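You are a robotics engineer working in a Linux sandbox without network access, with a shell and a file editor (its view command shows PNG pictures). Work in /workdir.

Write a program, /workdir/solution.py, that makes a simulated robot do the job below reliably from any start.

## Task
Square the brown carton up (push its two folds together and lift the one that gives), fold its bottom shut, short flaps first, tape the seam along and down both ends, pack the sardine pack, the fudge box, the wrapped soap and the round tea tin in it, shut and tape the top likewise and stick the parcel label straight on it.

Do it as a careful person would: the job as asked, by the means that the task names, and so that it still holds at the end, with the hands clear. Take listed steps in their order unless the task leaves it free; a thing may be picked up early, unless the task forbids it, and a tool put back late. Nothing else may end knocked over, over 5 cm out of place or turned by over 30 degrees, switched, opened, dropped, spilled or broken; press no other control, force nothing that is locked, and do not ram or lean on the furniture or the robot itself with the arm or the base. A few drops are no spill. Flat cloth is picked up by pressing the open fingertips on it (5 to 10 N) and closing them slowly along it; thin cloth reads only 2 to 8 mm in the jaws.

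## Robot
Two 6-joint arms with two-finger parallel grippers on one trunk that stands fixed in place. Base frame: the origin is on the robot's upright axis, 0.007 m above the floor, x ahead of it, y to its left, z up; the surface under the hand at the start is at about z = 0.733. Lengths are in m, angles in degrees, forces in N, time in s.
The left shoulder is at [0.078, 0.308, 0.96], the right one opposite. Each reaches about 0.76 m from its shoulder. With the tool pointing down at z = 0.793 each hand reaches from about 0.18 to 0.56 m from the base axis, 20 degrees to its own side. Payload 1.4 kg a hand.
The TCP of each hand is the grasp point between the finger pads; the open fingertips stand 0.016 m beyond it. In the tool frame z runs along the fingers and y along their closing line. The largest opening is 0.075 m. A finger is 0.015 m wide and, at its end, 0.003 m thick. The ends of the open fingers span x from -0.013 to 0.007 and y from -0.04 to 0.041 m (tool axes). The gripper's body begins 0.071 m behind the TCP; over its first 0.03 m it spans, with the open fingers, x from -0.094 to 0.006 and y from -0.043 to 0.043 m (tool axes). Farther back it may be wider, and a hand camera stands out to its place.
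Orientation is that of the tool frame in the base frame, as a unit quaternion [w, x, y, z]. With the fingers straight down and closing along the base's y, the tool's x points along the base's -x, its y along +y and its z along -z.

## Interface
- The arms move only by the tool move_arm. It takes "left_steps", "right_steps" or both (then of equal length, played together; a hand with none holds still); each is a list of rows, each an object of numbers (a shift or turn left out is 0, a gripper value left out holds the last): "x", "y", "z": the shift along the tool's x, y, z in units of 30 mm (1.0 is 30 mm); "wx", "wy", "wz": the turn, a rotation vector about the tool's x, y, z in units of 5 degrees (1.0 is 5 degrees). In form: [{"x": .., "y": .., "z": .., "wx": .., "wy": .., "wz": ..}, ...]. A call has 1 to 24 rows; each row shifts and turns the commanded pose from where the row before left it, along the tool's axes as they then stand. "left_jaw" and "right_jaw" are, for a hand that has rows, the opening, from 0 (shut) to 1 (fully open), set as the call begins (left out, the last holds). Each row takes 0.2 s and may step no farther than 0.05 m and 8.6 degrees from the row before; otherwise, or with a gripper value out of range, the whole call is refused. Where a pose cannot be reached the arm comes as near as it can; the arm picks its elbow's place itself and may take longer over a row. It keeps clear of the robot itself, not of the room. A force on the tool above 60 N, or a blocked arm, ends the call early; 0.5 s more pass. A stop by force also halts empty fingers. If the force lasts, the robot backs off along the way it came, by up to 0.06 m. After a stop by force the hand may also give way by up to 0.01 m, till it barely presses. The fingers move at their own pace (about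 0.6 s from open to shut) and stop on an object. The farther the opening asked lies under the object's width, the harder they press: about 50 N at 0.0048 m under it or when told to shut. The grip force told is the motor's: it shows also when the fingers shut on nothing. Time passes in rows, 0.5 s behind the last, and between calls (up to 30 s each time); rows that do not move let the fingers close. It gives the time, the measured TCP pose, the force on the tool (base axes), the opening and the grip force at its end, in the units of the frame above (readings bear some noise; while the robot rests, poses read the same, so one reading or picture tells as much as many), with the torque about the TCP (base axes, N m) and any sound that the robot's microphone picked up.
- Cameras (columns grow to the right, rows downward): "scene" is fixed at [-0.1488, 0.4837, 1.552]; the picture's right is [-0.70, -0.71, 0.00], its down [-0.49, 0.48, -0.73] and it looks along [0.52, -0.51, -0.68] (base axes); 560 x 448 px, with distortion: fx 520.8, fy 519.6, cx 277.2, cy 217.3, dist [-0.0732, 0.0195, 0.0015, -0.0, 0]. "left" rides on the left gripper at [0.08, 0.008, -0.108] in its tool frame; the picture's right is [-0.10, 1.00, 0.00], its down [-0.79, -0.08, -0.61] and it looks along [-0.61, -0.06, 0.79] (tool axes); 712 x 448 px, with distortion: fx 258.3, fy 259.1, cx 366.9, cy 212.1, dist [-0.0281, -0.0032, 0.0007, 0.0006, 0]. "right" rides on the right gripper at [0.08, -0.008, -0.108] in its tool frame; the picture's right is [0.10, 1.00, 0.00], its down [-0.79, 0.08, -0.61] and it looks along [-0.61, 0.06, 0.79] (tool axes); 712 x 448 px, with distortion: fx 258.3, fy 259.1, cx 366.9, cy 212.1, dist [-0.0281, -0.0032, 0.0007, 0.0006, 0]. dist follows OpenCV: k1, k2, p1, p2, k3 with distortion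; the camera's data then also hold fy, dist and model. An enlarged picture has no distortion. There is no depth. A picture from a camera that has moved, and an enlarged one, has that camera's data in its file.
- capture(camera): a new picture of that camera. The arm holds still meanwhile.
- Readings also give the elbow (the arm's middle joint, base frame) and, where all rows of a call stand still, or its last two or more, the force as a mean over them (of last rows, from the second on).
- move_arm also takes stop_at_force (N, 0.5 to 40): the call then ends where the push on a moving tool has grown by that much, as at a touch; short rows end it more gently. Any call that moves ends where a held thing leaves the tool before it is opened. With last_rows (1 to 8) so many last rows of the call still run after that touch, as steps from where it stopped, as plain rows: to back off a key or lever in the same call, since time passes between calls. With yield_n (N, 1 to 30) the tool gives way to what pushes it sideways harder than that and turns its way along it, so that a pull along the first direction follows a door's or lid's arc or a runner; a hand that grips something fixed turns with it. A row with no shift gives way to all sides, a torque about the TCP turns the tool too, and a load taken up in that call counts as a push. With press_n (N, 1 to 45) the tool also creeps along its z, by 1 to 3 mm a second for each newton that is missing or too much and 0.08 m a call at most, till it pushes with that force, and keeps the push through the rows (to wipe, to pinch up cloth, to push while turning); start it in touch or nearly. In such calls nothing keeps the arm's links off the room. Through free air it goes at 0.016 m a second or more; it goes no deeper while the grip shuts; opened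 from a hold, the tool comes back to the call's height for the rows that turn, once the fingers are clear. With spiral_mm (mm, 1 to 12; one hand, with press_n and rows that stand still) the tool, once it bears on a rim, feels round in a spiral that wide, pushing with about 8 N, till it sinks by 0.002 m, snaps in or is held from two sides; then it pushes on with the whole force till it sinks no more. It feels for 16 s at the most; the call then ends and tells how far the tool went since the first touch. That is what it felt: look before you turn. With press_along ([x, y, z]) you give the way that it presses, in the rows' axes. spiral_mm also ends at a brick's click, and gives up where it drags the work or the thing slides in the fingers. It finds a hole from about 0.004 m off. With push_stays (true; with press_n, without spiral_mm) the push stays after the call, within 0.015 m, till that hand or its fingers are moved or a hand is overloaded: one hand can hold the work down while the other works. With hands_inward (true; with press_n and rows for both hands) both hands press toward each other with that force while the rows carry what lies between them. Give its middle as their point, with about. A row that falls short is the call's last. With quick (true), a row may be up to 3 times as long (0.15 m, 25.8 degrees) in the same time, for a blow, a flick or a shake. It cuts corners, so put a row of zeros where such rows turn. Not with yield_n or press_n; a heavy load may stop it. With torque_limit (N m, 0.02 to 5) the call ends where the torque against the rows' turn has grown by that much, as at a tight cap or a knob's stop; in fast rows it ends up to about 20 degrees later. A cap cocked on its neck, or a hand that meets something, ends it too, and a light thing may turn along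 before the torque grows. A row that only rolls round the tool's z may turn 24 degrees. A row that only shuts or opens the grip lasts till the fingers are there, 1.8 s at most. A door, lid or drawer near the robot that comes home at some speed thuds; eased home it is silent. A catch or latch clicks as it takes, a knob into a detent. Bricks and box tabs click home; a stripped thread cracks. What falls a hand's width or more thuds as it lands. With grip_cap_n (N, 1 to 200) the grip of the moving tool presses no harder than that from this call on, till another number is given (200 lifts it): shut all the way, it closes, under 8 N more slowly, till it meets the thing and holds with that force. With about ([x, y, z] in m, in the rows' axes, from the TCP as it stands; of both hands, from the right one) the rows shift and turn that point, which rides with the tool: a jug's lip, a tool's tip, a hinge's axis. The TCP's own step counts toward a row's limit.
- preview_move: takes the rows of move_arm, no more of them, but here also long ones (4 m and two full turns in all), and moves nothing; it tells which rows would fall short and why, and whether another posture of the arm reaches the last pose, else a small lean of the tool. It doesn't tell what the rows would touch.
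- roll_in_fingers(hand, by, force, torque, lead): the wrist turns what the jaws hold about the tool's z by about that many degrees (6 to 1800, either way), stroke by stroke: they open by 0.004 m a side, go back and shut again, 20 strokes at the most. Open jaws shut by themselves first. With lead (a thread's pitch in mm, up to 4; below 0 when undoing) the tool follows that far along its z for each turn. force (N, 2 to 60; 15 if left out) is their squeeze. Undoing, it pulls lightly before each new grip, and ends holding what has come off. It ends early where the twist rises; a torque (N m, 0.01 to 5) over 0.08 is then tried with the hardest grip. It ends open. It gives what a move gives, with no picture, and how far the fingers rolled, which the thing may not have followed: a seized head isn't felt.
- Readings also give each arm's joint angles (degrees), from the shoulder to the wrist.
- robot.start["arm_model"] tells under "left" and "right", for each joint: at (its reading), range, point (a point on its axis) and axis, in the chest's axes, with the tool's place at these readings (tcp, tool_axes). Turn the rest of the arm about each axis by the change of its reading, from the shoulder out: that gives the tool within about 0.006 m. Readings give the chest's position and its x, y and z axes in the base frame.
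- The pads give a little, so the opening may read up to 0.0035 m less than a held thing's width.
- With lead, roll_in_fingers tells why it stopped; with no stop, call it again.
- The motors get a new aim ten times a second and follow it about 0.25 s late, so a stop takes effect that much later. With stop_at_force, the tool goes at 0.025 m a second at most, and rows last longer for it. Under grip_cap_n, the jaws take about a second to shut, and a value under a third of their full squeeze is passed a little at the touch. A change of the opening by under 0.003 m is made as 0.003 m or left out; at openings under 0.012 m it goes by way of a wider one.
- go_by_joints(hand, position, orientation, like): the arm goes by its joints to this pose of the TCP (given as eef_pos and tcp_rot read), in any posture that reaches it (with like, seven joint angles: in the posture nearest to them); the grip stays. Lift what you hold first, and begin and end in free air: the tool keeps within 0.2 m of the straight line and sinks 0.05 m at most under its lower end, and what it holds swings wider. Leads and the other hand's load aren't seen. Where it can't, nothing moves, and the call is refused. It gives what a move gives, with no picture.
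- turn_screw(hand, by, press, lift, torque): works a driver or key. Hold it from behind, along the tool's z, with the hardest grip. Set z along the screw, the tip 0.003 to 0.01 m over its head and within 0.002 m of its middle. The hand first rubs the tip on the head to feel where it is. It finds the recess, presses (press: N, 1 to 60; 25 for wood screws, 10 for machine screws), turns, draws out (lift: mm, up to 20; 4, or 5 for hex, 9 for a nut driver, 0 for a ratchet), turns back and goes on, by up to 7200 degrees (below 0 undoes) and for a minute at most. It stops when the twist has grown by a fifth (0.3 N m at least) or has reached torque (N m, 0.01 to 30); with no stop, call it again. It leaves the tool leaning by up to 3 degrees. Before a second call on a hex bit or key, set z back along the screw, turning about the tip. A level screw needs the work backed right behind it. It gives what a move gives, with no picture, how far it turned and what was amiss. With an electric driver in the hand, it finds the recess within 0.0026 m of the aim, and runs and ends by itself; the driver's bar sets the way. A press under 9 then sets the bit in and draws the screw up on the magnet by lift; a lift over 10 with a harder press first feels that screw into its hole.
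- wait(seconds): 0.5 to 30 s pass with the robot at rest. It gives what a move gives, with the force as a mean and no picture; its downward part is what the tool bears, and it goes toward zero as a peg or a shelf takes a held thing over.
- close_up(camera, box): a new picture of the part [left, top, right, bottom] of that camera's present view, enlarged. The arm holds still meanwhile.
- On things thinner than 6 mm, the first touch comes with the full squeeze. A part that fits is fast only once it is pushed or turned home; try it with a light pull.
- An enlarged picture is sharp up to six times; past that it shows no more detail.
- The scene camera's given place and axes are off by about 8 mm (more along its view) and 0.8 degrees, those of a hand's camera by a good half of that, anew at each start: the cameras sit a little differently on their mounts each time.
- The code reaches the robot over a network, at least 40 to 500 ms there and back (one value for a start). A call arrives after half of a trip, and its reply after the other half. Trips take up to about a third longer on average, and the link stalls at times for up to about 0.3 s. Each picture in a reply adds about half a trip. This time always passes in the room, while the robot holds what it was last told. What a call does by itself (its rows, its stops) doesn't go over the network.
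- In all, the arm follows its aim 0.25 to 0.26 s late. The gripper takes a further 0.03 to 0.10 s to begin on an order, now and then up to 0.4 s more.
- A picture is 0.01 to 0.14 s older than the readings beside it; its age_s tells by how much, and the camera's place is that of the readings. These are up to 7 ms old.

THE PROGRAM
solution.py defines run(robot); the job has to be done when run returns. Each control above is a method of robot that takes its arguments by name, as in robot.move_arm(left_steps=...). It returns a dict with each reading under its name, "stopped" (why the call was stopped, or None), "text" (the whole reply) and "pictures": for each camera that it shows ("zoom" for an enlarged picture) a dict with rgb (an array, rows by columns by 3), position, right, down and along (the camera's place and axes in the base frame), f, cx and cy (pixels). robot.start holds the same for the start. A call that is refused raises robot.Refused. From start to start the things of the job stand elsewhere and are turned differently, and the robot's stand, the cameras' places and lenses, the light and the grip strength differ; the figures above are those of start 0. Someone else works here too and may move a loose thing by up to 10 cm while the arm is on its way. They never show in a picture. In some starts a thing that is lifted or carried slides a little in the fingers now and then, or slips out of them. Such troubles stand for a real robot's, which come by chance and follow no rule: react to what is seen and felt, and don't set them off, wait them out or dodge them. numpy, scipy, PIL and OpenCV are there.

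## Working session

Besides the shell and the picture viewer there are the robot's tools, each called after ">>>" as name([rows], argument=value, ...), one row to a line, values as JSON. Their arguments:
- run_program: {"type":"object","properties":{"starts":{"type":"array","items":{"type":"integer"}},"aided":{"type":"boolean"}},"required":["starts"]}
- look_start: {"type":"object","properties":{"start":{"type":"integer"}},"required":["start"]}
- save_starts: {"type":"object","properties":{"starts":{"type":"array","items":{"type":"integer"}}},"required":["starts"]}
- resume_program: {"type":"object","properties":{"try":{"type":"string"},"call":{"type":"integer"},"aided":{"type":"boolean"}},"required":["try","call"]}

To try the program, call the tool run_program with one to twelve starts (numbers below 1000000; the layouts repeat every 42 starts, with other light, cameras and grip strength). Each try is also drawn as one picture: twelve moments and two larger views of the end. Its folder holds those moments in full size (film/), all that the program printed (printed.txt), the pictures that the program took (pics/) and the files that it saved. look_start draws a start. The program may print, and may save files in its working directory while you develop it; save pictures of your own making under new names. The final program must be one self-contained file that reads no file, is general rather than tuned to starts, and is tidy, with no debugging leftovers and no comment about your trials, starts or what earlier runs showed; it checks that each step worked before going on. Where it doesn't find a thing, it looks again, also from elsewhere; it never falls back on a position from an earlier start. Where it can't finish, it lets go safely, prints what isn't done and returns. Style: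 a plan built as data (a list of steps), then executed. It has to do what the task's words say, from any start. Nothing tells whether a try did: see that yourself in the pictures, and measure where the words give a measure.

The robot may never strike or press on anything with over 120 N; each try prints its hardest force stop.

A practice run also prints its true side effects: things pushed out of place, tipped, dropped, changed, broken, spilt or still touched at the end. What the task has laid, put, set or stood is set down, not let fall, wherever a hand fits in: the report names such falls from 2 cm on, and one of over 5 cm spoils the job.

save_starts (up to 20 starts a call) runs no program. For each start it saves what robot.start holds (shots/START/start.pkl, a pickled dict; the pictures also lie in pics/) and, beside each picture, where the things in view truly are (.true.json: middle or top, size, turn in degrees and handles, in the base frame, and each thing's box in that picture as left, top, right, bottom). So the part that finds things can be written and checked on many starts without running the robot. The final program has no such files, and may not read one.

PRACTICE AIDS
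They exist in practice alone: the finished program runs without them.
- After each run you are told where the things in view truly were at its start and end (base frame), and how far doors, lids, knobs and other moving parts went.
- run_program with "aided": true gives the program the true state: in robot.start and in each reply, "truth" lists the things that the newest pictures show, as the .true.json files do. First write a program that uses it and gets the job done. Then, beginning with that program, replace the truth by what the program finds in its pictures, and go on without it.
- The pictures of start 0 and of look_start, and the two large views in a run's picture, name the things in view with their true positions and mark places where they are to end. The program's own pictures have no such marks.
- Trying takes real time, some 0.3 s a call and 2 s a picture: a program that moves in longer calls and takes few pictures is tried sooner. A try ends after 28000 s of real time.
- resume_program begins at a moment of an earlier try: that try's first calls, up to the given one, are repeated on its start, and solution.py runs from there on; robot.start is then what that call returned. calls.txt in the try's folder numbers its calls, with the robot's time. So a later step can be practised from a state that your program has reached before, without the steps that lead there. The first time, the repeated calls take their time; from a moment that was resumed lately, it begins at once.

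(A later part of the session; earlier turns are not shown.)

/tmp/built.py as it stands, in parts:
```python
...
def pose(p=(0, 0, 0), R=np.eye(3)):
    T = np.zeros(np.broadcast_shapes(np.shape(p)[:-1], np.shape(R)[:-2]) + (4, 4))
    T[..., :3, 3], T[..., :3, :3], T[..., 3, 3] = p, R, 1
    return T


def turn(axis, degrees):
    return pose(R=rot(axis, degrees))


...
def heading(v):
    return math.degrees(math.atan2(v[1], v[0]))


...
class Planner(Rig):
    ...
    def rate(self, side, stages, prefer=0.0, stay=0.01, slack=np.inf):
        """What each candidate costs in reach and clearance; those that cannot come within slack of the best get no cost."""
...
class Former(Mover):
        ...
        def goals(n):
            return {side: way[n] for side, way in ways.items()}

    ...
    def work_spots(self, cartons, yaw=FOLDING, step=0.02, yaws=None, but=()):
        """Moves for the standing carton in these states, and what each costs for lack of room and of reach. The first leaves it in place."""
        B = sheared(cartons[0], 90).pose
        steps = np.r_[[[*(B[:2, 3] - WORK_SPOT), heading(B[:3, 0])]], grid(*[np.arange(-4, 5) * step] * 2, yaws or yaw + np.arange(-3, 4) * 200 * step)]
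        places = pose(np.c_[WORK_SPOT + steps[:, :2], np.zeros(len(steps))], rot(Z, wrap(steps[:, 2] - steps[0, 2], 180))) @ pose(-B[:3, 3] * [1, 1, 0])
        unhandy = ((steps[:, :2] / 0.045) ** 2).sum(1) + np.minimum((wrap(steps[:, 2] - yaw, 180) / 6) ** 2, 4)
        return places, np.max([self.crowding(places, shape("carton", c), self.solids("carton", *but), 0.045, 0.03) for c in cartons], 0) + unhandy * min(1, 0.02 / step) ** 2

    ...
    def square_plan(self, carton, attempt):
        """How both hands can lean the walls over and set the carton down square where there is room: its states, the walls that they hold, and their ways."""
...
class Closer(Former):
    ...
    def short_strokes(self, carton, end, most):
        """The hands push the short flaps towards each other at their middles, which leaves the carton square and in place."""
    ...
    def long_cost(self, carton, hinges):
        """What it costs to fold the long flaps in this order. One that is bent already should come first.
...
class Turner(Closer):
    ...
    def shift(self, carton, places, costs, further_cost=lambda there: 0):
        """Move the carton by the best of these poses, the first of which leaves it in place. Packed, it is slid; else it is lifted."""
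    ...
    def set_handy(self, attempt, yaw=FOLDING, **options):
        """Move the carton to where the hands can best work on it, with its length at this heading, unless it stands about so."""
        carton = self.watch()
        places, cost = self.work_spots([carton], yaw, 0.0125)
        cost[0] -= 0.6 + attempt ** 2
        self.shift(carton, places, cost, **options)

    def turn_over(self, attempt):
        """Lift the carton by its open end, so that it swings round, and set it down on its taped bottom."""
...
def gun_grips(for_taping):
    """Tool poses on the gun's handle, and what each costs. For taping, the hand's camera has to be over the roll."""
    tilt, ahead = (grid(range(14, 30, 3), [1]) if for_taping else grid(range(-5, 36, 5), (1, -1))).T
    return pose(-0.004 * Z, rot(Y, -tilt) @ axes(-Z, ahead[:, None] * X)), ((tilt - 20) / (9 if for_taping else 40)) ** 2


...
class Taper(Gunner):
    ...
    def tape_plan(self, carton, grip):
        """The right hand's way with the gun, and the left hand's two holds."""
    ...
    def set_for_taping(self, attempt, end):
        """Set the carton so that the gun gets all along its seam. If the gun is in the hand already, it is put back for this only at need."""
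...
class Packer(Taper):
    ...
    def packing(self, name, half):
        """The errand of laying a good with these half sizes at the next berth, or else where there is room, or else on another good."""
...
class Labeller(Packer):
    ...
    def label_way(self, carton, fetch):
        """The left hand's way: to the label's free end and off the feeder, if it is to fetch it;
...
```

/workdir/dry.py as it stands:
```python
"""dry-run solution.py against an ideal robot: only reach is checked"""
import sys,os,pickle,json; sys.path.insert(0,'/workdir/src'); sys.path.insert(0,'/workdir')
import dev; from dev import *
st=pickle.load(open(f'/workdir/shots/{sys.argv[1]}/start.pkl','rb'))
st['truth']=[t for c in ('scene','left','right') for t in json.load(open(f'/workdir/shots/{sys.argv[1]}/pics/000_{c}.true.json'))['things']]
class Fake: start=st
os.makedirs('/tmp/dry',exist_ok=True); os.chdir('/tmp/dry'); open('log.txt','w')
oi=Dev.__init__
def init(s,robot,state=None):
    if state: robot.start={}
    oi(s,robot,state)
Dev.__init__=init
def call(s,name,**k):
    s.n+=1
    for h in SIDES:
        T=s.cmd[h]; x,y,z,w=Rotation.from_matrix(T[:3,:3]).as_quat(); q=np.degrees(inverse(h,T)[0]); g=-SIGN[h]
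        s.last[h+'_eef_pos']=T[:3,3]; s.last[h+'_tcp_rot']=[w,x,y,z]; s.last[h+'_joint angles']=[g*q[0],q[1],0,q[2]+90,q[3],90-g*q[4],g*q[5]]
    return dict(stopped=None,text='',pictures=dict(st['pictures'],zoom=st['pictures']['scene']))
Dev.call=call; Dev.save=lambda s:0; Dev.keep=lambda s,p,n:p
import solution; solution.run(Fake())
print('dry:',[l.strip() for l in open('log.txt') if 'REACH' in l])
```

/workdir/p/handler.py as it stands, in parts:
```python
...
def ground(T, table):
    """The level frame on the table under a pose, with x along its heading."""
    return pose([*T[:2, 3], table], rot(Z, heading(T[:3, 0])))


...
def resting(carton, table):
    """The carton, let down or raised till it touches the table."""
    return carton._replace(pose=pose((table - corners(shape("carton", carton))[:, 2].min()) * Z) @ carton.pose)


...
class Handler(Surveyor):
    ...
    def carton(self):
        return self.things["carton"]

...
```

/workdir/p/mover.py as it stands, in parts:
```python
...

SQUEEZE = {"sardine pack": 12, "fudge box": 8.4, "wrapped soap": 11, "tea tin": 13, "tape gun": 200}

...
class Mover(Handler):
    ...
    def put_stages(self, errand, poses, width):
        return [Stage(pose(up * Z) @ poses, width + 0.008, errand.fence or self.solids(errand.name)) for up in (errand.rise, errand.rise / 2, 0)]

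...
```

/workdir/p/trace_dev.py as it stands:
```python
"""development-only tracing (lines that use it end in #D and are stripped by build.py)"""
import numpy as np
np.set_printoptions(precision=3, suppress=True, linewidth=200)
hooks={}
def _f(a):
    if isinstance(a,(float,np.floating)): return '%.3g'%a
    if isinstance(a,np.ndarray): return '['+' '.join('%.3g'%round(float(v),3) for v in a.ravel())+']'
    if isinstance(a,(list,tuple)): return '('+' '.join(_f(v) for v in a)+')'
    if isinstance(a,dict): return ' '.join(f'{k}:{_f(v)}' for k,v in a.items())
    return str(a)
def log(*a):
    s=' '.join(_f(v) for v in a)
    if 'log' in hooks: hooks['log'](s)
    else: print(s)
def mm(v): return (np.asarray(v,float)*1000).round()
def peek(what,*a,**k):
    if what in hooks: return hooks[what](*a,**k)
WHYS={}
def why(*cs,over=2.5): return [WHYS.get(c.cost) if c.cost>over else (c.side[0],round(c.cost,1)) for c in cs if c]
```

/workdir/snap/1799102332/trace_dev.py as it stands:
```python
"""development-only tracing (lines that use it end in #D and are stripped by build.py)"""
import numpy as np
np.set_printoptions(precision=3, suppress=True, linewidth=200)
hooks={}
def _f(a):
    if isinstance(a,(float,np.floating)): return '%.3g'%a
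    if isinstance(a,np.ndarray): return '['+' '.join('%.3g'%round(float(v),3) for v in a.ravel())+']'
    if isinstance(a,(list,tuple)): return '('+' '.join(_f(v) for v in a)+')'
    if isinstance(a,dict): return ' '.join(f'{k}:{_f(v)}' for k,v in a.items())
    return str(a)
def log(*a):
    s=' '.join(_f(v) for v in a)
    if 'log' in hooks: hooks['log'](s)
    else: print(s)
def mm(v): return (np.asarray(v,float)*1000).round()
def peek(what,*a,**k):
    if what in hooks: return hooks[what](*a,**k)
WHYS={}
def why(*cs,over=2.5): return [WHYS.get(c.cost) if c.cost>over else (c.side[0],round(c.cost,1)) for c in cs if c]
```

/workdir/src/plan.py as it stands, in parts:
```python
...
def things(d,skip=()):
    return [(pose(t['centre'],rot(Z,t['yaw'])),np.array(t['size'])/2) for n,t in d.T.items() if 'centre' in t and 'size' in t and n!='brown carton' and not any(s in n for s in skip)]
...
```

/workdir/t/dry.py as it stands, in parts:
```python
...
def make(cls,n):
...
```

```bash
cd /workdir; cat p/closer.py
```

```text
from former import *

# ---------------------------------------------------------------- folding the flaps shut

# What it usually takes at a fingertip to fold a flap, and the most that is tried.
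SHORT_FORCES, LONG_FORCES = (3.5, 9), (6.5, 14)

# A long flap keeps the short ones down when it is half shut. Two that are no more than ajar can be pressed shut with one open hand.
HALF_SHUT, AJAR = 50, 40

# The middle of the fingers' slanting backs, in the tool frame.
BACKS = np.array([-0.048, 0, -0.0235])


def spring_back(most):
    """The angle at which a flap comes to rest after it was folded this far."""
    return 0.66 * (most - 12)


def seam_frame(carton):
    """A level frame in the middle of the upper end's shut face, with x along the seam towards the robot's left."""
    along = unit(carton.pose[:3, 0] * [1, 1, 0])
    middle = np.mean([carton_plates(carton)[wall].pose[:3, 3] for wall in WALLS], 0) + (HEIGHT + CARD) / 2 * Z
    return pose(middle, axes(Z, along * np.sign(along @ [-0.5, 0.87, 0])))


def touching(plate, points, turns):
    """Tool poses with the shut tips at points on a plate, backed off till the hand just touches it; and by how far."""
    balls, poses = np.vstack(hand_parts(0)), tip_at(apply(plate.pose, points), turns)
    local = carry(inv(plate.pose) @ poses, balls)
    over = (np.abs(local[..., 0]) < plate.half[0] + 0.004) & (np.abs(local[..., 2]) < plate.half[2] + 0.006)
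    back = np.where(over, plate.half[1] + balls[:, 3] - local[..., 1], 0).max(-1)
    return pose(back[..., None] * plate.pose[:3, 1]) @ poses, back


class Closer(Former):
    """Folds an end of the carton shut."""

    def stroke(self, side, hinge, cartons, turns, spots, prefer, others, swept=()):
        """The best way for a hand to come to a flap and push it through the carton's states, while the other arm takes these postures.

        Of the turns, one is picked for the stroke's second half, and then another to begin with."""
        plates = [carton_plates(carton) for carton in cartons]
        flaps, solids, count = [P.pop(hinge) for P in plates], self.solids("carton"), len(cartons)
        plates[-1].update(enumerate(swept))

        def stages_for(numbers, runs, spots):
            poses, backs = zip(*[touching(flaps[n], spots, R) for n, R in zip(numbers, runs)])
            stages = [Stage(P, 0, solids, list(plates[n].values()), other=others[n]) for n, P in zip(numbers, poses)]
            return stages, (np.array(backs) ** 2).mean(0) / 0.015 ** 2

        stages, cost = stages_for(range(count // 2 + 1, count), [turns] * count, spots)
        best = self.choose(side, stages, prefer + cost).index
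        swing = logm(turns[best].T @ turns)
        near = np.flatnonzero((np.linalg.norm(swing, axis=1) < 1) & (spots == spots[best]).all(1))
        shares = np.clip(1.2 - 1.2 * np.arange(count) / (count // 2 + 1), 0, 1)
        stages, cost = stages_for(range(count), [turns[best] @ expm(share * swing[near]) for share in shares], spots[best])
        outward = flaps[0].pose[:3, 1]
        coming = [Stage(pose(0.03 * outward + 0.05 * Z) @ stages[0].poses, 0, solids + shape("carton", cartons[0]), other=others[0]),
                  stages[0]._replace(poses=pose(0.015 * outward) @ stages[0].poses)]
        return self.choose(side, coming + stages, 0.5 * (prefer[near] + prefer[best]) + cost + (swing[near] ** 2).sum(1))

    def short_strokes(self, carton, end, most):
        """The hands push the short flaps towards each other at their middles, which leaves the carton square and in place."""
        along, plates = seam_frame(carton)[:3, 0], carton_plates(carton)
        hinges = [(wall, end) for wall in sorted(SHORT, key=lambda wall: -plates[wall].pose[:3, 3] @ along)]
        cartons = [bent(carton, dict(zip(hinges, pair))) for pair in np.linspace([angle(carton, hinge) for hinge in hinges], most, 9)]
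        choices, others, spots = [], [None] * 9, np.tile((0.06 - FLAP / 2) * Z, (len(ANY_TURN), 1))
        for side, hinge in zip(SIDES, hinges):
            choices.append(self.stroke(side, hinge, cartons, ANY_TURN, spots, np.zeros(len(spots)), others))
            others = self.arms[side].inverse(choices[-1].poses[2:])[0]
        return hinges, cartons, choices

    def bridge(self, carton, hinge, others):
        """The right hand's way to hold both short flaps down with its fingers' slanting backs, while the left one bends a long flap."""
        S = seam_frame(carton)
        aside = -carton_plates(carton)[hinge[0]].pose[:3, 1]
        lean, twist, off = grid(range(-12, 13, 4), range(-20, 21, 4), (0.014, 0.02, 0.026, 0.032, 0.038)).T
        turns = S[:3, :3] @ rot(Z, 180 + twist) @ rot(X, lean) @ rot(Y, 225)
        down = pose(S[:3, 3] + off[:, None] * aside - 0.001 * Z - turns @ BACKS, turns)
        held = carton_plates(bent(carton, {hinge: HALF_SHUT}))
        stages = [Stage(P, 0, self.solids("carton"), [held[wall, hinge[1]] for wall in LONG], other=q) for q in others for P in (pose(0.1 * Z) @ down, down)]
        return self.choose("right", stages, (twist / 30) ** 2 + (lean / 25) ** 2)

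    def long_bend(self, carton, hinge, waiting=None):
        """How the left hand bends a long flap in its jaws, which doesn't shove the carton as a push would; and the carton then.

        The right hand holds the short flaps down, unless it is waiting in the given posture on the other long flap."""
        carton = bent(carton, {(wall, hinge[1]): 90 for wall in SHORT})
        cartons = [bent(carton, {hinge: a}) for a in (*np.linspace(angle(carton, hinge), HALF_SHUT, 3), HALF_SHUT + 21)]
        if flap_angles(carton, LONG, hinge[1]).max() > 20:
            pinch = self.pinch_for("left", hinge, cartons, [waiting] * 5, slip_out=True)
            return ([], carton) if angle(carton, hinge) > (AJAR if pinch.cost > DOABLE else HALF_SHUT + 15) else ([pinch], cartons[-1])
        waiting = self.arms["right"].inverse(self.bridge(carton, hinge, [None]).poses[1])[0]
        pinch = self.pinch_for("left", hinge, cartons, [waiting] * 4, slip_out=True)
        return [pinch, self.bridge(carton, hinge, self.arms["left"].inverse(pinch.poses[[1, 3]])[0])], cartons[-1]

    def long_stroke(self, carton, hinge, other=None):
        """The right tip's way to shut a bent long flap, leaving room for the other one to follow; and the carton's states."""
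        cartons, along = [bent(carton, {hinge: a}) for a in np.linspace(angle(carton, hinge), 91, 3)], seam_frame(carton)[:3, 0]
        turns, off = np.tile(ANY_TURN, (3, 1, 1)), np.repeat([0.01, -0.015, -0.04], len(ANY_TURN))
        spots = np.outer(off * np.sign(carton_plates(carton)[hinge].pose[:3, 0] @ along), X) + (0.064 - FLAP / 2) * Z
        prefer, facing = 8 * np.maximum(0, 0.4 - turns[:, :, 2] @ along) ** 2 + ((off + 0.02) / 0.05) ** 2, (LONG[hinge[0] == LONG[0]], hinge[1])
        swept = [carton_plates(bent(carton, {facing: a}))[facing] for a in (35, 55, 75) if a > angle(carton, facing)]
        return self.stroke("right", hinge, cartons, turns, spots, prefer, [other, None, None], swept), cartons

    def long_cost(self, carton, hinges):
        """What it costs to fold the long flaps in this order. One that is bent already should come first.

        Else the far one should: folded last, it catches on the left hand, which drags an empty carton along."""
        drags = carton_plates(carton)[hinges[0][0]].pose[0, 1] < 0 and not self.packed
        cost, waiting = max(0, angle(carton, hinges[1]) - angle(carton, hinges[0]) - 5) / 2 + 4 * drags, None
        for hinge in hinges:
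            choices, carton = self.long_bend(carton, hinge, waiting)
            stroke, (*_, carton) = self.long_stroke(carton, hinge)
            cost, waiting = cost + sum(choice.cost for choice in choices + [stroke]), self.arms["right"].inverse(stroke.poses[-1])[0]
        return cost

    def push_flaps(self, hinges, cartons, ways):
        """Take the hands along their ways, a pose for each state of the carton, and push as hard as their flaps need.

        Short flaps wedge between the long ones if the carton isn't quite square; they square it when the push is taken off."""
        hinges, short = dict(zip(ways, hinges)), hinges[0][0] in SHORT
        force, most = SHORT_FORCES if short else LONG_FORCES
        for n, carton in enumerate(cartons[1:], 1):
            inward = {side: -carton_plates(carton)[hinge].pose[:3, 1] for side, hinge in hinges.items()}
            for _ in range(5):
                self.creep({side: way[n] for side, way in ways.items()}, 0.005, 2, 6, inward, speed=0.06, push={side: force * inward[side] for side in ways})
                behind = np.mean([self.lag(side) @ inward[side] for side in ways])
                log("     push", n, force, [(mm(self.lag(k)), self.effort(k).round()) for k in ways])  #D
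                force = np.clip(force + 200 * behind, 2, most)
                if short and behind > 0.004:
                    self.ease(*ways)
                if behind < (0.003 if carton is cartons[-1] else 0.008):
                    rest = {hinge: max(spring_back(angle(carton, hinge)), angle(self.carton, hinge)) for hinge in hinges.values()}
                    self.things["carton"] = bent(self.carton, rest)
                    break
            if n % 2 == (len(cartons) - 1) % 2:  #D
                self.shoot("scene", corners(shape("carton", carton)))  #D
                peek("truth", ([round(angle(carton, h)) for h in hinges.values()]))  #D
            if behind > 0.015:
                self.move({side: way[n::-1] for side, way in ways.items()})
                raise Failed("a flap does not give")

    def crease_short(self, attempt, end):
        """Bend the short flaps in between the long ones, held in the jaws: a push on them would shove or flatten the carton."""
        for hinge in ((wall, end) for wall in SHORT):
            carton = self.watch()
            if angle(carton, hinge) < 24:
                cartons = [bent(carton, {hinge: a}) for a in (angle(carton, hinge), 25, 42, 57, 33)]
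                choice = cheapest(self.pinch_for(side, hinge, cartons) for side in SIDES)
                log("   crease", why(choice))  #D
                self.make_way(choice)
                self.pinch(carton, [choice])
                self.creep({choice.side: choice.poses[2:5]}, 0.003, 2, 4, speed=0.07, push={choice.side: -Z})
                self.wait(2)
                self.shoot("scene")  #D
                peek("truth", (mm(self.lag(choice.side)), self.effort(choice.side).round()))  #D
                self.move({choice.side: choice.poses[5]}, 0.07)
                self.things["carton"] = cartons[-1]
                self.let_go([choice])
        if flap_angles(self.watch(), SHORT, end).min() < 22:
            raise Failed("a short flap did not stay bent")

    def fold_short(self, attempt, end):
        """Fold the short flaps in, and on beyond shut, so that they spring back as little as may be."""
        carton = self.watch()
        if flap_angles(carton, SHORT, end).min() < 62:
            hinges, cartons, choices = self.short_strokes(carton, end, 132 if end == "bottom" else 116)
            log("   short", why(*choices))  #D
            self.come_to(choices)
            self.check_still(carton)
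            self.move({c.side: c.poses[1] for c in choices})
            self.creep({c.side: c.poses[2] for c in choices}, 0.003, 2, 4, speed=0.06)
            self.push_flaps(hinges, cartons, {c.side: c.poses[2:] for c in choices})
            self.wait(2)
            back = [n for n, c in enumerate(cartons, 2) if angle(c, hinges[0]) > 90][::-1]
            self.move({c.side: [*c.poses[back], self.drawn_back(c.side, c.poses[back[-1]], 0.11)] for c in choices})
            self.step_back()
            if flap_angles(self.watch(), SHORT, end).min() < 60 - 3 * attempt:
                raise Failed("the short flaps sprang back too far")

    def let_rise(self, hinge):
        """Take the right tip off a long flap, along the way on which that springs back."""
        rise = np.array([(0.002, 0.017), (0.009, 0.033), (0.02, 0.05)]) @ [carton_plates(self.carton)[hinge[0]].pose[:3, 1], Z]
        self.bias["right"] = np.zeros(6)
        self.move({"right": self.hand("right")}, rest=1)
        self.move({"right": pose(rise) @ self.hand("right")}, 0.06)
        self.things["carton"] = bent(self.carton, {hinge: spring_back(90)})
        self.move({"right": self.drawn_back("right", self.hand("right"), 0.04)})

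    def shut_long(self, hinge, held):
        """Fold a long flap, and leave the right tip on it. That tip may be holding the other one down at first."""
        carton = self.carton
        choices, after = self.long_bend(carton, hinge, held and self.joints("right"))
        log("   long", hinge, why(*choices))  #D
        if choices:
            pinch = choices[0]
            if not held:
                self.make_way(pinch)
            self.pinch(carton, [pinch])
            for bridge in choices[1:]:
                self.come_to([bridge])
                self.creep({"right": bridge.poses[1]}, 0.003, 3, 5, speed=0.07, push={"right": -2 * Z})
                self.creep({"left": pinch.poses[2:4]}, 0.004, 2, 5, speed=0.05, push={"left": -5 * Z})
                self.move({"right": bridge.poses[0]})
            self.creep({"left": pinch.poses[2 * len(choices):5]}, 0.004, 2, 5, speed=0.05, push={"left": -5 * Z})
            self.shoot("scene", corners(shape("carton", carton)))  #D
            peek("truth", ("bent", mm(self.opening("left")), mm(self.lag("left")), self.effort("left").round()))  #D
            self.things["carton"] = after
        if held:
            self.let_rise(held)
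        if angle(self.watch(free=()), hinge) < angle(after, hinge) - 14:
            raise Failed("a long flap did not bend")
        stroke, cartons = self.long_stroke(self.carton, hinge, self.joints("left"))
        self.come_to([stroke])
        self.move({"right": stroke.poses[1]})
        self.creep({"right": stroke.poses[2]}, 0.003, 2, 4, speed=0.06)
        if choices:
            self.move({"right": stroke.poses[2]}, rest=1, push={"right": -7 * Z})
            self.release("left", LOOSE)
            self.move({"left": self.hand("left") @ inv(pinch.poses[-2]) @ pinch.poses[-1]})
        self.push_flaps([hinge], cartons, {"right": stroke.poses[2:]})
        self.move({"right": stroke.poses[-1]}, rest=4, push={"right": -9 * Z})
        self.things["carton"] = cartons[-1]._replace(pose=self.watch(cartons[-1], free=()).pose)

    def fold_long(self, attempt, end):
        """Fold the long flaps over the short ones."""
        carton = self.watch()
        if flap_angles(carton, LONG, end).min() < AJAR:
            first, second = min(([(wall, end) for wall in walls] for walls in (LONG, LONG[::-1])), key=lambda hinges: self.long_cost(carton, hinges))
            self.shut_long(first, None)
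            self.shut_long(second, first)
            self.let_rise(second)
            self.step_back()
            if flap_angles(self.watch(), LONG, end).min() < AJAR:
                raise Failed("the long flaps sprang back too far")
```

```bash
cd /workdir; cat p/packer.py p/labeller.py; grep -n "self.free" -B6 -A3 p/survey.py
```

```text
from taper import *

# ---------------------------------------------------------------- packing

# How high the floor inside the carton lies. Where the goods go, in their order: how far towards an end, and how far away from the robot.
FLOOR, BERTHS = 0.0075, ((0.057, 0.044), (0.057, 0.046), (0.052, -0.016), (0.022, -0.016))

# The tint that the card gives to the light in there.
LIGHT_INSIDE = np.float32([0.08, 0.13])


class Packer(Taper):
    """Lays the goods side by side in the carton."""

    def watch_packed(self, free=SIDES):
        """Look at the carton. What is packed has gone with it."""
        carton = self.watch(free=free)
        self.things.update({name: thing._replace(pose=carton.pose @ thing.pose) for name, thing in self.packed.items()})
        return carton

    def look_inside(self, name):
        """Look down into the carton: note where the packed goods lie by now, and the named one if it shows there."""
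        floor = ground(self.carton.pose, self.table + FLOOR)
        poses = viewpoints("right", floor[:3, 3], (0.36, 0.4), (80, 88))
        self.go("right", self.choose("right", [Stage(poses, OPEN, self.solids(), other=self.joints("left"))], stay=0.3).poses[0], OPEN)
        views, area = self.look(["right"]), np.repeat(floor[:2, 3], 2) + [-0.12, 0.12, -0.12, 0.12]
        views[0].tones[..., :2] -= LIGHT_INSIDE
        for good in {*self.packed, name}:
            ways = [way._replace(form=self.things[good].form) for way in stances(good, self.table + FLOOR)]
            seen = search(good, views, ways, area, shape("carton", self.carton), lift=0.003, form=[0.02])
            peek("seen", self, good, views, seen)  #D
            if seen.score > SEEN and (np.abs(apply(inv(floor), seen.thing.pose[:3, 3])[:2]) < [LENGTH / 2, WIDTH / 2]).all():
                self.note_packed(good, seen.thing)

    def note_packed(self, name, thing):
        self.things[name], self.packed[name] = thing, thing._replace(pose=inv(self.carton.pose) @ thing.pose)

    def packing(self, name, half):
        """The errand of laying a good with these half sizes at the next berth, or else where there is room, or else on another good."""
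        along, across = BERTHS[len(self.packed)]
        floor = ground(self.carton.pose, self.table + FLOOR) @ turn(Z, 180 * (self.carton.pose[0, 1] < 0))
        others = moved(inv(floor), [shape(other, self.things[other])[0] for other in self.packed])
        spots = grid(np.linspace(-0.063, 0.063, 19), (-0.023, -0.017, -0.011, 0.01, 0.028, 0.039, 0.045), [0])
        spots = np.vstack([spots] + [other.pose[:3, 3] * [1, 1, 2] for other in others])
        costs = np.minimum(((np.abs(spots[:, 0]) - along) / 0.016) ** 2 + ((spots[:, 1] - across) / 0.007) ** 2, 2.5) + 2 * (spots[:, 2] > 0)
        rim = corners([Solid(pose(0.01 * Z), half * [1, 1, 0], None, GOODS[name][2])])
        reach = spots[:, None] + np.vstack([rim, rim * [0.5, 1, 1] * (half[0] > 0.03), rim * [1, 0, 1], grid([0], (-1, 0, 1), [1]) * [0, half[1] + 0.004, 0.01]])
        for other in others:
            costs += (spots[:, 2] == 0) * 4 * np.maximum(0, 1 - distance(reach, other).min(1) / 0.007) ** 2
        lean = 8 + 270 * spots[:, 1]
        goals = floor @ pose(spots + np.outer(half[2] + half[1] * np.radians(lean), Z), rot(X, lean))[costs < costs.min() + 2]
        fence = [Solid(plate.pose @ pose(0.03 * Y), plate.half + 0.03 * Y) for hinge, plate in carton_plates(self.carton).items() if "bottom" not in hinge]
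        fence += [other._replace(half=other.half - 0.011) for other in moved(floor, others)]
        return Errand(name, *grips_on(half), np.r_[goals, goals @ turn(Z, 180)], np.tile(costs[costs < costs.min() + 2] - costs.min(), 2), HEIGHT + FLAP + 0.025, fence)

    def bring_near(self, name):
        """Set a good where the right hand can take it. If other goods fill that part of the table, one of them is moved first."""
        thing = self.things[name]
        offers = [(costs[0] + 6 * (other != name), spots[0], other) for other in GOODS if other not in self.packed
                  for spots, costs in [self.free_spots(name, thing, (), 5, other)]]
        spot, other = cheapest(offers)[1:]
        log("   offers", [(o[2], o[0]) for o in offers])  #D
        if other != name:
            self.shift_aside(other, [Solid(spot, level_frames(name, thing)[1])])
        self.shift_aside(name, handy=5)

    def pack(self, attempt, name):
        """Lay a good in the carton. One that is out of the right hand's reach is first brought nearer."""
        self.watch_packed()
        if attempt:
            self.look_inside(name)
        if name in self.packed:
            return self.forget_packed()
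        self.review()
        if attempt:
            self.things[name] = self.hunt(name)
        errand = self.packing(name, level_frames(name, self.things[name])[1])
        cost = self.pick_plan("right", errand)[0]
        log("   pack", name, cost)  #D
        if cost > FAIR:
            self.bring_near(name)
        self.take(errand, ["right"])
        half = level_frames(name, self.load["right"].thing._replace(pose=self.load["right"].grip @ self.load["right"].thing.pose))[1]
        for _ in range(3):
            carton, choice = self.carton, self.put_plan("right", self.packing(name, half))
            self.make_way(choice)
            self.come_to([choice], [None])
            self.check_held("right")
            if gap(self.watch_packed(free=()).pose, carton.pose)[0] < 0.01:
                break
        self.put("right", self.packing(name, half))
        self.note_packed(name, self.things[name])
        self.look_inside(name)
        self.forget_packed()

    def forget_packed(self):
        self.things = {name: thing for name, thing in self.things.items() if name not in self.packed}
from packer import *

# ---------------------------------------------------------------- the label

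# Where the fingertips take the label, in its frame.
LABEL_HOLD = -0.044 * X


class Labeller(Packer):
    """The left hand lays the label on the carton, and the right one presses it down."""

    def label_way(self, carton, fetch):
        """The left hand's way: to the label's free end and off the feeder, if it is to fetch it;
        then over the carton, down so that the far end meets it first, and out from under the label."""
        skew, flip = grid(range(-25, 26, 5), (0, 180)).T
        grips = tip_at(LABEL_HOLD, rot(Z, skew) @ axes(X, Y) @ rot(Z, flip)) if fetch else inv(self.load["left"].thing.pose)[None]
        which, first, last = grid(range(len(grips)), (5, 12, 20, 28), (23, 29, 36)).T
        grips, top, box = grips[which.astype(int)], seam_frame(carton) @ turn(Z, 180), shape("carton", carton)

        def at(frame, ahead, up, pitch):
            return frame @ pose(LABEL_CREASE + ahead * X + up * Z, rot(Y, pitch)) @ pose(-LABEL_CREASE) @ grips

        feeder, others = self.things["feeder"].pose, self.solids("carton", "feeder") + box
        stages = [Stage(at(feeder, ahead, up, first), opening, others)
                  for ahead, up, opening in ((-0.06, 0.004, 0.05), (0, -0.001, 0.05), (0.004, 0.02, 0), (-0.015, 0.105, 0)) if fetch]
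        stages += [Stage(at(top, ahead, up, pitch), opening, self.solids("carton"), box) for ahead, up, pitch, opening in
                   ((0.008, 0.06, 6, 0), (0.005, 0.026, 6, 0), (0.001, 0.01, last / 2, 0), (0, -0.001, last, 0), (-0.04, 0.016, last, 0.012))]
        return self.choose("left", stages, (grips[:, 1, 2] / 0.4) ** 2 + (first / 25) ** 2 + ((last - 23) / 15) ** 2)

    def check_label(self):
        """See that the left hand has the label, and how that sits in the jaws."""
        label, hand = self.load["left"].thing, self.hand("left")

        def slid(v, frame=hand):
            return Thing(frame @ label.pose @ pose(LABEL_HOLD) @ nudge(v[:6]) @ pose(-LABEL_HOLD), v[6:])

        for attempt in range(2):
            if attempt:
                self.lookout("right", self.point("left"), 0.3, 0.15)
            views = self.look(("right", "scene"), apply(hand @ label.pose, 0.09 * grid((-1, 1), (-1, 1), [0])))
            result = fit(views, lambda v: shape("label", slid(v)), np.r_[np.zeros(6), label.form], [0.005, 0.005, 0.002, 0.02, 0.04, 0.12, 12],
                         self.blockers("label"), 0.006)
            peek("fit", "label", views, result.eyes, shape("label", slid(result.values)), result.match)  #D
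            log("   held label", result.match, result.count, mm(result.values[:3]), np.degrees(result.values[3:6]).round(1), result.values[6])  #D
            if result.match > 0.35:
                return self.hold("left", "label", slid(result.values * [1, 1, 0, 0, 0, 1, 1], pose()), None)
        self.load["left"] = Load()
        raise Failed("the label is not in the jaws")

    def take_label(self, attempt):
        """Pinch the label's free end and peel it off the feeder. The carton is moved first if it is in the way."""
        if self.load["left"].name or "label" in self.things:
            return
        carton = self.watch()
        log("   label way", why(self.label_way(carton, True)))  #D
        if self.label_way(carton, True).cost > FAIR + 1:
            self.shift(carton, *self.work_spots([carton], TAPING, 0.03), lambda there: 2 * self.label_way(there, True).cost)
        for _ in range(4):
            way = self.label_way(self.carton, True)
            self.make_way(way)
            self.come_to([way], [0.05])
            if self.close_look("left", "feeder"):
                break
        way = self.label_way(self.carton, True)
        log("   label way", why(way))  #D
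        self.come_to([way], [0.05])
        self.creep({"left": blend(*way.poses[:2], np.array([0.6]))}, 0.002, 2, 4, speed=0.06)
        self.creep({"left": way.poses[1]}, 0.002, 3, 4, speed=0.04)
        if self.grip("left", 0) > 0.003:
            raise Failed("the jaws shut on something thicker than the label")
        grip = self.things["feeder"].pose[:3, :3].T @ self.hand("left")[:3, :3]
        grip = tip_at(LABEL_HOLD, rot(Y, -math.degrees(math.asin(abs(grip[0, 1])))) @ grip)
        self.hold("left", "label", Thing(inv(grip), [20]), None)
        self.move({"left": way.poses[2:4]}, 0.03)
        self.check_label()

    def dabs(self, carton, opening, other=None):
        """The right hand's way to press along the label with its fingertips, beginning above its far end."""
        S = seam_frame(carton)
        tilt, flip = grid(range(-40, 41, 5), (0, 180)).T
        turns = S[:3, :3] @ rot(Y, 180 + tilt) @ rot(Z, flip) if opening else ANY_TURN
        poses = [tip_on(spot, turns, Z) for spot in apply(S, np.outer(np.linspace(-0.045, 0.045, 6), X))]
        stages = [Stage(P, opening, self.solids("carton", "label"), shape("carton", carton)) for P in poses]
        return self.choose("right", [Stage(pose(0.05 * Z) @ poses[0], opening, self.solids(), other=other)] + stages, 5 * (1 + turns[:, 2, 2]))

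    def lay_label(self, attempt):
        """Lay the label along the middle of the seam, and let it go once the right fingertips pin it there."""
        if "label" in self.things:
            return
        for _ in range(2):
            way = self.label_way(self.watch(free=["right"]), False)
            self.make_way(way)
            self.come_to([way], [None])
            self.check_label()
        carton = self.watch(free=())
        way = self.label_way(carton, False)
        pin = self.dabs(carton, 0, self.arms["left"].inverse(way.poses[3])[0])
        log("   lay", why(way, pin))  #D
        for goal in way.poses[:4]:
            self.creep({"left": goal}, 0.002, 2, 3, speed=GENTLY)
        self.come_to([pin])
        self.creep({"right": pin.poses[1]}, 0.004, 2, loose={"right": Z}, speed=0.035)
        self.move({"right": pin.poses[1]}, rest=3, push={"right": -8 * Z})
        self.release("left", 0.012)
        self.move({"left": way.poses[4]}, GENTLY)
        self.step_back("left")
        self.lift_off("right")

    def press_label(self, attempt):
        """Press the label down along its middle and its sides, and see that it lies flat and straight."""
        for opening in (0, 0.046):
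            self.step_back("right")
            dabs = self.dabs(self.watch(), opening)
            self.come_to([dabs], [opening])
            for goal in dabs.poses[1:]:
                self.move({"right": pose(0.015 * Z) @ goal}, 0.06)
                self.move({"right": goal}, 0.035)
                self.move({"right": goal}, rest=2, push={"right": -8 * Z})
                self.move({"right": np.array([goal, goal, pose(0.015 * Z) @ goal])}, 0.06)
            self.lift_off("right")
        self.step_back("right")
        wanted = Thing(seam_frame(self.watch()) @ turn(Z, 180), [0])
        views = self.look(around=corners(shape("carton", self.carton)))
        seen = refit("label", views, wanted, self.blockers("carton", "label"), lift=0.002, tilt=1.0, form=[1])
        peek("seen", self, "label", views, seen)  #D
        far, turned = gap(seen.thing.pose, wanted.pose)
        if seen.score < SEEN or far > 0.03 or turned > 7:
            raise Failed("the label does not lie straight on the carton")
8-
9-class Surveyor(Planner):
10-    """Finds the things, and uses the flat carton to true up the arms and the cameras."""
11-
12-    def __init__(self, robot):
13-        super().__init__(robot)
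14:        self.home, self.free = {}, None
15-
16-    def blockers(self, *but):
17-        """All that may hide something from a camera, besides the arms."""
--
119-            peek("seen", self, name, views, seen)  #D
120-            self.things[name] = seen.thing if seen.score > SURE else self.hunt(name, seen)
121-            for view in views:
122-                view.shares.clear()
123-        self.home = dict(self.things)
124-        feet = corners([solid for solid in self.solids() if solid.colour])
125:        self.free = cv2.convexHull(feet[feet[:, 2] < self.table + 0.02, :2].astype(np.float32))[:, 0].astype(float)
126-
127-    def hunt(self, name, best=None):
128-        """Look for a thing from one place after another, all over the bench, for a better sighting than the best so far."""
```

```bash
cd /workdir/t; cat > late.py <<'F'
from dry import *
from job import *
import trace_dev,sys
L=[]; trace_dev.hooks.update(log=lambda s:L.append(s))
O,S,C=[0]*4,[90,0,90,0],[90]*4
def put(j,P,roll,top,bot): j.things['carton']=resting(Thing(ground(P,0)@turn(X,roll),np.array([90,*top,*bot],float)),j.table); return j.carton
def at(c): return '(%d %d %d)'%(*mm(c.pose[:2,3]),heading(c.pose[:3,0])%180)
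def r(*a): return '/'.join('%.1f'%getattr(x,'cost',x) for x in a)
for n in map(int,sys.argv[1:]):
    t=time.process_time(); j=make(Job,n); goods={g:j.things.pop(g) for g in GOODS}; o=[n]; cl=[]
    def clamp(cartons,choices): j.things['carton']=cartons[-1]; cl.append(max(c.cost for c in choices))
    j.clamp_through=clamp; j.find_carton=lambda:j.carton
    c=put(j,pose([.41,-.2,0],rot(Z,116)),180,O,O); P,k=j.work_spots([c],FOLDING,.04); c=put(j,P[k.argmin()]@c.pose,180,O,O)
    cs,w,ch=j.square_plan(c,0); c=put(j,cs[-1].pose,180,O,[31,0,31,0]); o+=['sq',at(c),r(*ch),'sh',r(*j.short_strokes(c,'bottom',132)[2])]
    c=put(j,c.pose,180,O,S); o+=['lo',r(min(j.long_cost(c,[(w,'bottom') for w in W]) for W in (LONG,LONG[::-1])))]
    put(j,c.pose,180,O,[90,45,90,45]); j.set_for_taping(0,'bottom'); c=j.carton; o+=['tp',at(c),r(*j.tape_plan(c,GUN_HOLD@gun_grips(True)[0][2]))]
    put(j,c.pose,180,O,C); j.turn_over(0); c=j.carton; e=j.packing('fudge box',np.array(GOODS['fudge box'][1]))
    pairs=(e.goals@e.grips[:,None]).reshape(-1,4,4); o+=['pk',at(c),r(j.rate('right',j.put_stages(e,pairs,.048),np.add.outer(e.prefer,e.costs).ravel(),0,0).min())]
    j.packed={'x':0}; j.set_handy(0); c=put(j,j.carton.pose,0,[90,45,90,45],C); j.set_for_taping(0,'top'); c=put(j,j.carton.pose,0,C,C); k=j.label_way(c,True).cost; o+=['lb',r(k)]
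    if k>FAIR+1: j.shift(c,*j.work_spots([c],TAPING,.03),lambda there:2*j.label_way(there,True).cost); o+=[at(j.carton),r(j.label_way(j.carton,True))]
    print(*o,'clamp',r(max(cl)),'cpu',round(time.process_time()-t),flush=True)
F
export OPENBLAS_NUM_THREADS=1; (timeout 550 python3 late.py $(seq 0 20) > /tmp/a.txt 2>&1 & timeout 550 python3 late.py $(seq 21 41) > /tmp/b.txt 2>&1; wait); cat /tmp/a.txt /tmp/b.txt
```

```text
0 sq (390 -200 115) 0.8/1.6 sh 0.2/0.8 lo 7.3 tp (372 -200 127) 0.5/0.2/1.1 pk (390 -200 116) 1.1 lb 3.4 clamp 0.6 cpu 6
1 sq (410 -200 115) 0.8/1.5 sh 0.4/0.8 lo 7.9 tp (410 -200 127) 0.0/0.3/1.9 pk (410 -200 116) 1.1 lb 2.6 clamp 0.6 cpu 5
2 sq (390 -220 115) 0.8/1.8 sh 0.5/1.1 lo 8.1 tp (385 -213 127) 0.0/0.3/1.3 pk (390 -220 116) 1.1 lb 2.8 clamp 0.6 cpu 5
3 sq (390 -220 115) 0.8/1.9 sh 0.5/1.1 lo 8.1 tp (385 -213 127) 0.0/0.3/1.3 pk (370 -200 116) 1.1 lb 2.9 clamp 0.6 cpu 5
4 sq (410 -200 115) 0.8/1.8 sh 0.5/1.0 lo 8.3 tp (410 -200 127) 0.0/0.5/1.9 pk (410 -200 116) 1.1 lb 2.6 clamp 0.6 cpu 5
5 sq (430 -220 115) 1.4/1.4 sh 0.7/0.7 lo 8.8 tp (435 -188 127) 0.0/0.4/3.5 pk (450 -200 116) 1.1 lb 2.0 clamp 0.8 cpu 9
6 sq (410 -200 115) 0.8/1.7 sh 0.4/1.0 lo 8.2 tp (410 -200 127) 0.0/0.4/1.9 pk (410 -200 116) 1.1 lb 2.6 clamp 0.6 cpu 5
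7 sq (410 -200 115) 0.8/1.4 sh 0.3/0.7 lo 7.7 tp (410 -200 127) 0.0/0.3/1.9 pk (410 -200 116) 1.1 lb 2.8 clamp 0.6 cpu 5
8 sq (390 -220 115) 0.8/1.7 sh 0.6/1.1 lo 8.5 tp (410 -200 127) 0.0/0.4/1.9 pk (410 -200 116) 1.1 lb 2.6 clamp 0.6 cpu 5
9 sq (410 -200 115) 0.8/1.5 sh 0.4/0.8 lo 7.9 tp (410 -200 127) 0.0/0.4/1.9 pk (410 -200 116) 1.1 lb 2.4 clamp 0.6 cpu 5
10 sq (410 -200 115) 0.8/1.5 sh 0.4/0.8 lo 7.8 tp (422 -200 127) 0.0/0.4/2.1 pk (410 -200 116) 1.1 lb 3.1 clamp 0.6 cpu 5
11 sq (430 -200 115) 1.1/1.2 sh 0.6/1.0 lo 7.9 tp (435 -188 127) 0.0/0.4/3.7 pk (430 -200 116) 1.1 lb 2.6 clamp 0.6 cpu 6
12 sq (410 -200 115) 0.8/1.4 sh 0.3/0.8 lo 7.7 tp (410 -200 127) 0.0/0.3/1.9 pk (410 -200 116) 1.1 lb 2.7 clamp 0.5 cpu 5
13 sq (410 -200 115) 0.8/1.5 sh 0.3/0.8 lo 7.8 tp (410 -200 127) 0.0/0.3/1.9 pk (410 -200 116) 1.1 lb 2.6 clamp 0.5 cpu 5
14 sq (410 -200 115) 0.8/1.6 sh 0.4/0.9 lo 8.1 tp (422 -200 127) 0.0/0.6/2.7 pk (410 -200 116) 1.1 lb 4.1 (422 -200 127) 4.1 clamp 0.9 cpu 8
15 sq (430 -220 115) 1.3/1.3 sh 0.7/0.7 lo 8.7 tp (435 -188 127) 0.0/0.4/3.6 pk (430 -200 116) 1.1 lb 2.6 clamp 0.6 cpu 5
16 sq (410 -200 115) 0.8/1.4 sh 0.3/0.7 lo 7.6 tp (422 -200 127) 0.0/0.4/2.1 pk (410 -200 116) 1.1 lb 2.2 clamp 0.6 cpu 5
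17 sq (410 -200 115) 0.8/1.7 sh 0.4/1.0 lo 8.2 tp (410 -200 127) 0.0/0.4/1.9 pk (410 -200 116) 1.1 lb 2.5 clamp 0.6 cpu 5
18 sq (410 -200 115) 0.8/1.7 sh 0.5/1.0 lo 8.2 tp (410 -200 127) 0.0/0.4/1.9 pk (410 -200 116) 1.1 lb 2.6 clamp 0.6 cpu 5
19 sq (410 -200 115) 0.8/1.6 sh 0.4/0.9 lo 8.1 tp (410 -200 127) 0.0/0.4/1.9 pk (410 -200 116) 1.1 lb 2.6 clamp 0.6 cpu 5
20 sq (410 -200 115) 0.8/1.6 sh 0.4/0.8 lo 8.0 tp (410 -200 127) 0.0/0.4/1.9 pk (410 -200 116) 1.1 lb 4.0 (410 -200 128) 4.0 clamp 0.7 cpu 9
21 sq (390 -240 115) 1.0/0.9 sh 0.7/0.6 lo 8.4 tp (410 -225 127) 0.0/0.7/2.3 pk (410 -220 116) 1.1 lb 3.0 clamp 0.8 cpu 7
22 sq (410 -200 115) 0.8/1.6 sh 0.4/0.9 lo 8.1 tp (410 -200 127) 0.0/0.4/1.9 pk (410 -200 116) 1.1 lb 3.0 clamp 0.6 cpu 5
23 sq (430 -220 115) 1.4/1.3 sh 0.8/0.7 lo 8.9 tp (435 -188 127) 0.0/0.4/3.5 pk (410 -200 116) 1.1 lb 2.1 clamp 0.6 cpu 5
24 sq (330 -260 115) 0.8/0.9 sh 0.5/0.7 lo 10.2 tp (330 -260 115) 0.8/0.5/3.5 pk (330 -240 112) 1.1 lb 3.9 clamp 0.2 cpu 5
25 sq (430 -220 115) 1.3/1.2 sh 0.7/0.7 lo 8.6 tp (435 -188 127) 0.0/0.4/3.6 pk (430 -200 116) 1.1 lb 2.9 clamp 0.5 cpu 6
26 sq (430 -220 115) 1.2/1.2 sh 0.7/0.7 lo 8.6 tp (435 -188 127) 0.0/0.4/3.6 pk (430 -200 116) 1.1 lb 2.5 clamp 0.6 cpu 6
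27 sq (390 -220 115) 0.8/1.7 sh 0.6/1.1 lo 8.6 tp (410 -200 127) 0.0/0.4/1.9 pk (410 -200 116) 1.1 lb 2.6 clamp 0.6 cpu 5
28 sq (410 -200 115) 0.8/1.7 sh 0.5/0.9 lo 8.1 tp (410 -200 127) 0.0/0.4/1.9 pk (410 -200 116) 1.1 lb 2.4 clamp 0.6 cpu 6
29 sq (410 -200 115) 0.8/1.4 sh 0.3/0.8 lo 7.7 tp (410 -200 127) 0.0/0.3/1.9 pk (410 -200 116) 1.1 lb 2.6 clamp 0.6 cpu 5
30 sq (410 -200 115) 0.8/1.4 sh 0.3/0.7 lo 7.7 tp (410 -200 127) 0.0/0.3/1.9 pk (410 -200 116) 1.1 lb 2.7 clamp 0.5 cpu 5
31 sq (410 -200 115) 0.8/1.5 sh 0.4/0.8 lo 8.0 tp (410 -200 127) 0.0/0.4/1.9 pk (410 -200 116) 1.1 lb 2.6 clamp 0.6 cpu 5
32 sq (430 -200 115) 1.3/1.3 sh 0.7/1.1 lo 8.2 tp (435 -188 127) 0.0/0.4/3.6 pk (430 -200 116) 1.1 lb 3.2 clamp 0.6 cpu 5
33 sq (410 -200 115) 0.8/1.4 sh 0.3/0.8 lo 7.8 tp (422 -200 127) 0.0/0.4/2.0 pk (410 -200 116) 1.1 lb 3.9 clamp 0.6 cpu 5
34 sq (410 -200 115) 0.8/1.3 sh 0.3/0.7 lo 7.6 tp (410 -200 127) 0.0/0.3/1.9 pk (410 -200 116) 1.1 lb 3.2 clamp 0.6 cpu 5
35 sq (450 -220 115) 2.8/1.1 sh 1.2/0.7 lo 9.5 tp (448 -188 127) 0.2/0.7/5.4 pk (450 -200 116) 1.1 lb 3.0 clamp 1.3 cpu 10
36 sq (430 -220 115) 1.4/1.3 sh 0.8/0.7 lo 8.8 tp (435 -188 127) 0.0/0.4/3.6 pk (430 -200 116) 1.1 lb 2.6 clamp 0.6 cpu 5
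37 sq (430 -200 115) 1.3/1.3 sh 0.6/1.1 lo 8.1 tp (435 -188 127) 0.0/0.4/3.6 pk (430 -200 116) 1.1 lb 2.1 clamp 1.0 cpu 6
38 sq (430 -220 115) 1.5/1.4 sh 0.8/0.7 lo 8.9 tp (435 -188 127) 0.0/0.5/3.5 pk (430 -200 116) 1.1 lb 11.6 (440 -230 133) 9.4 clamp 1.9 cpu 10
39 sq (410 -200 115) 0.8/1.3 sh 0.3/0.7 lo 7.6 tp (410 -200 127) 0.0/0.3/1.9 pk (410 -200 116) 1.1 lb 2.4 clamp 0.6 cpu 5
40 sq (390 -220 115) 0.8/2.2 sh 0.6/1.1 lo 8.6 tp (397 -200 127) 0.0/0.3/1.9 pk (390 -220 116) 1.1 lb 2.7 clamp 0.6 cpu 6
41 sq (390 -200 115) 0.8/2.1 sh 0.3/0.9 lo 7.9 tp (410 -200 127) 0.0/0.4/1.9 pk (390 -200 116) 1.1 lb 11.1 (440 -260 128) 3.2 clamp 1.6 cpu 10
```

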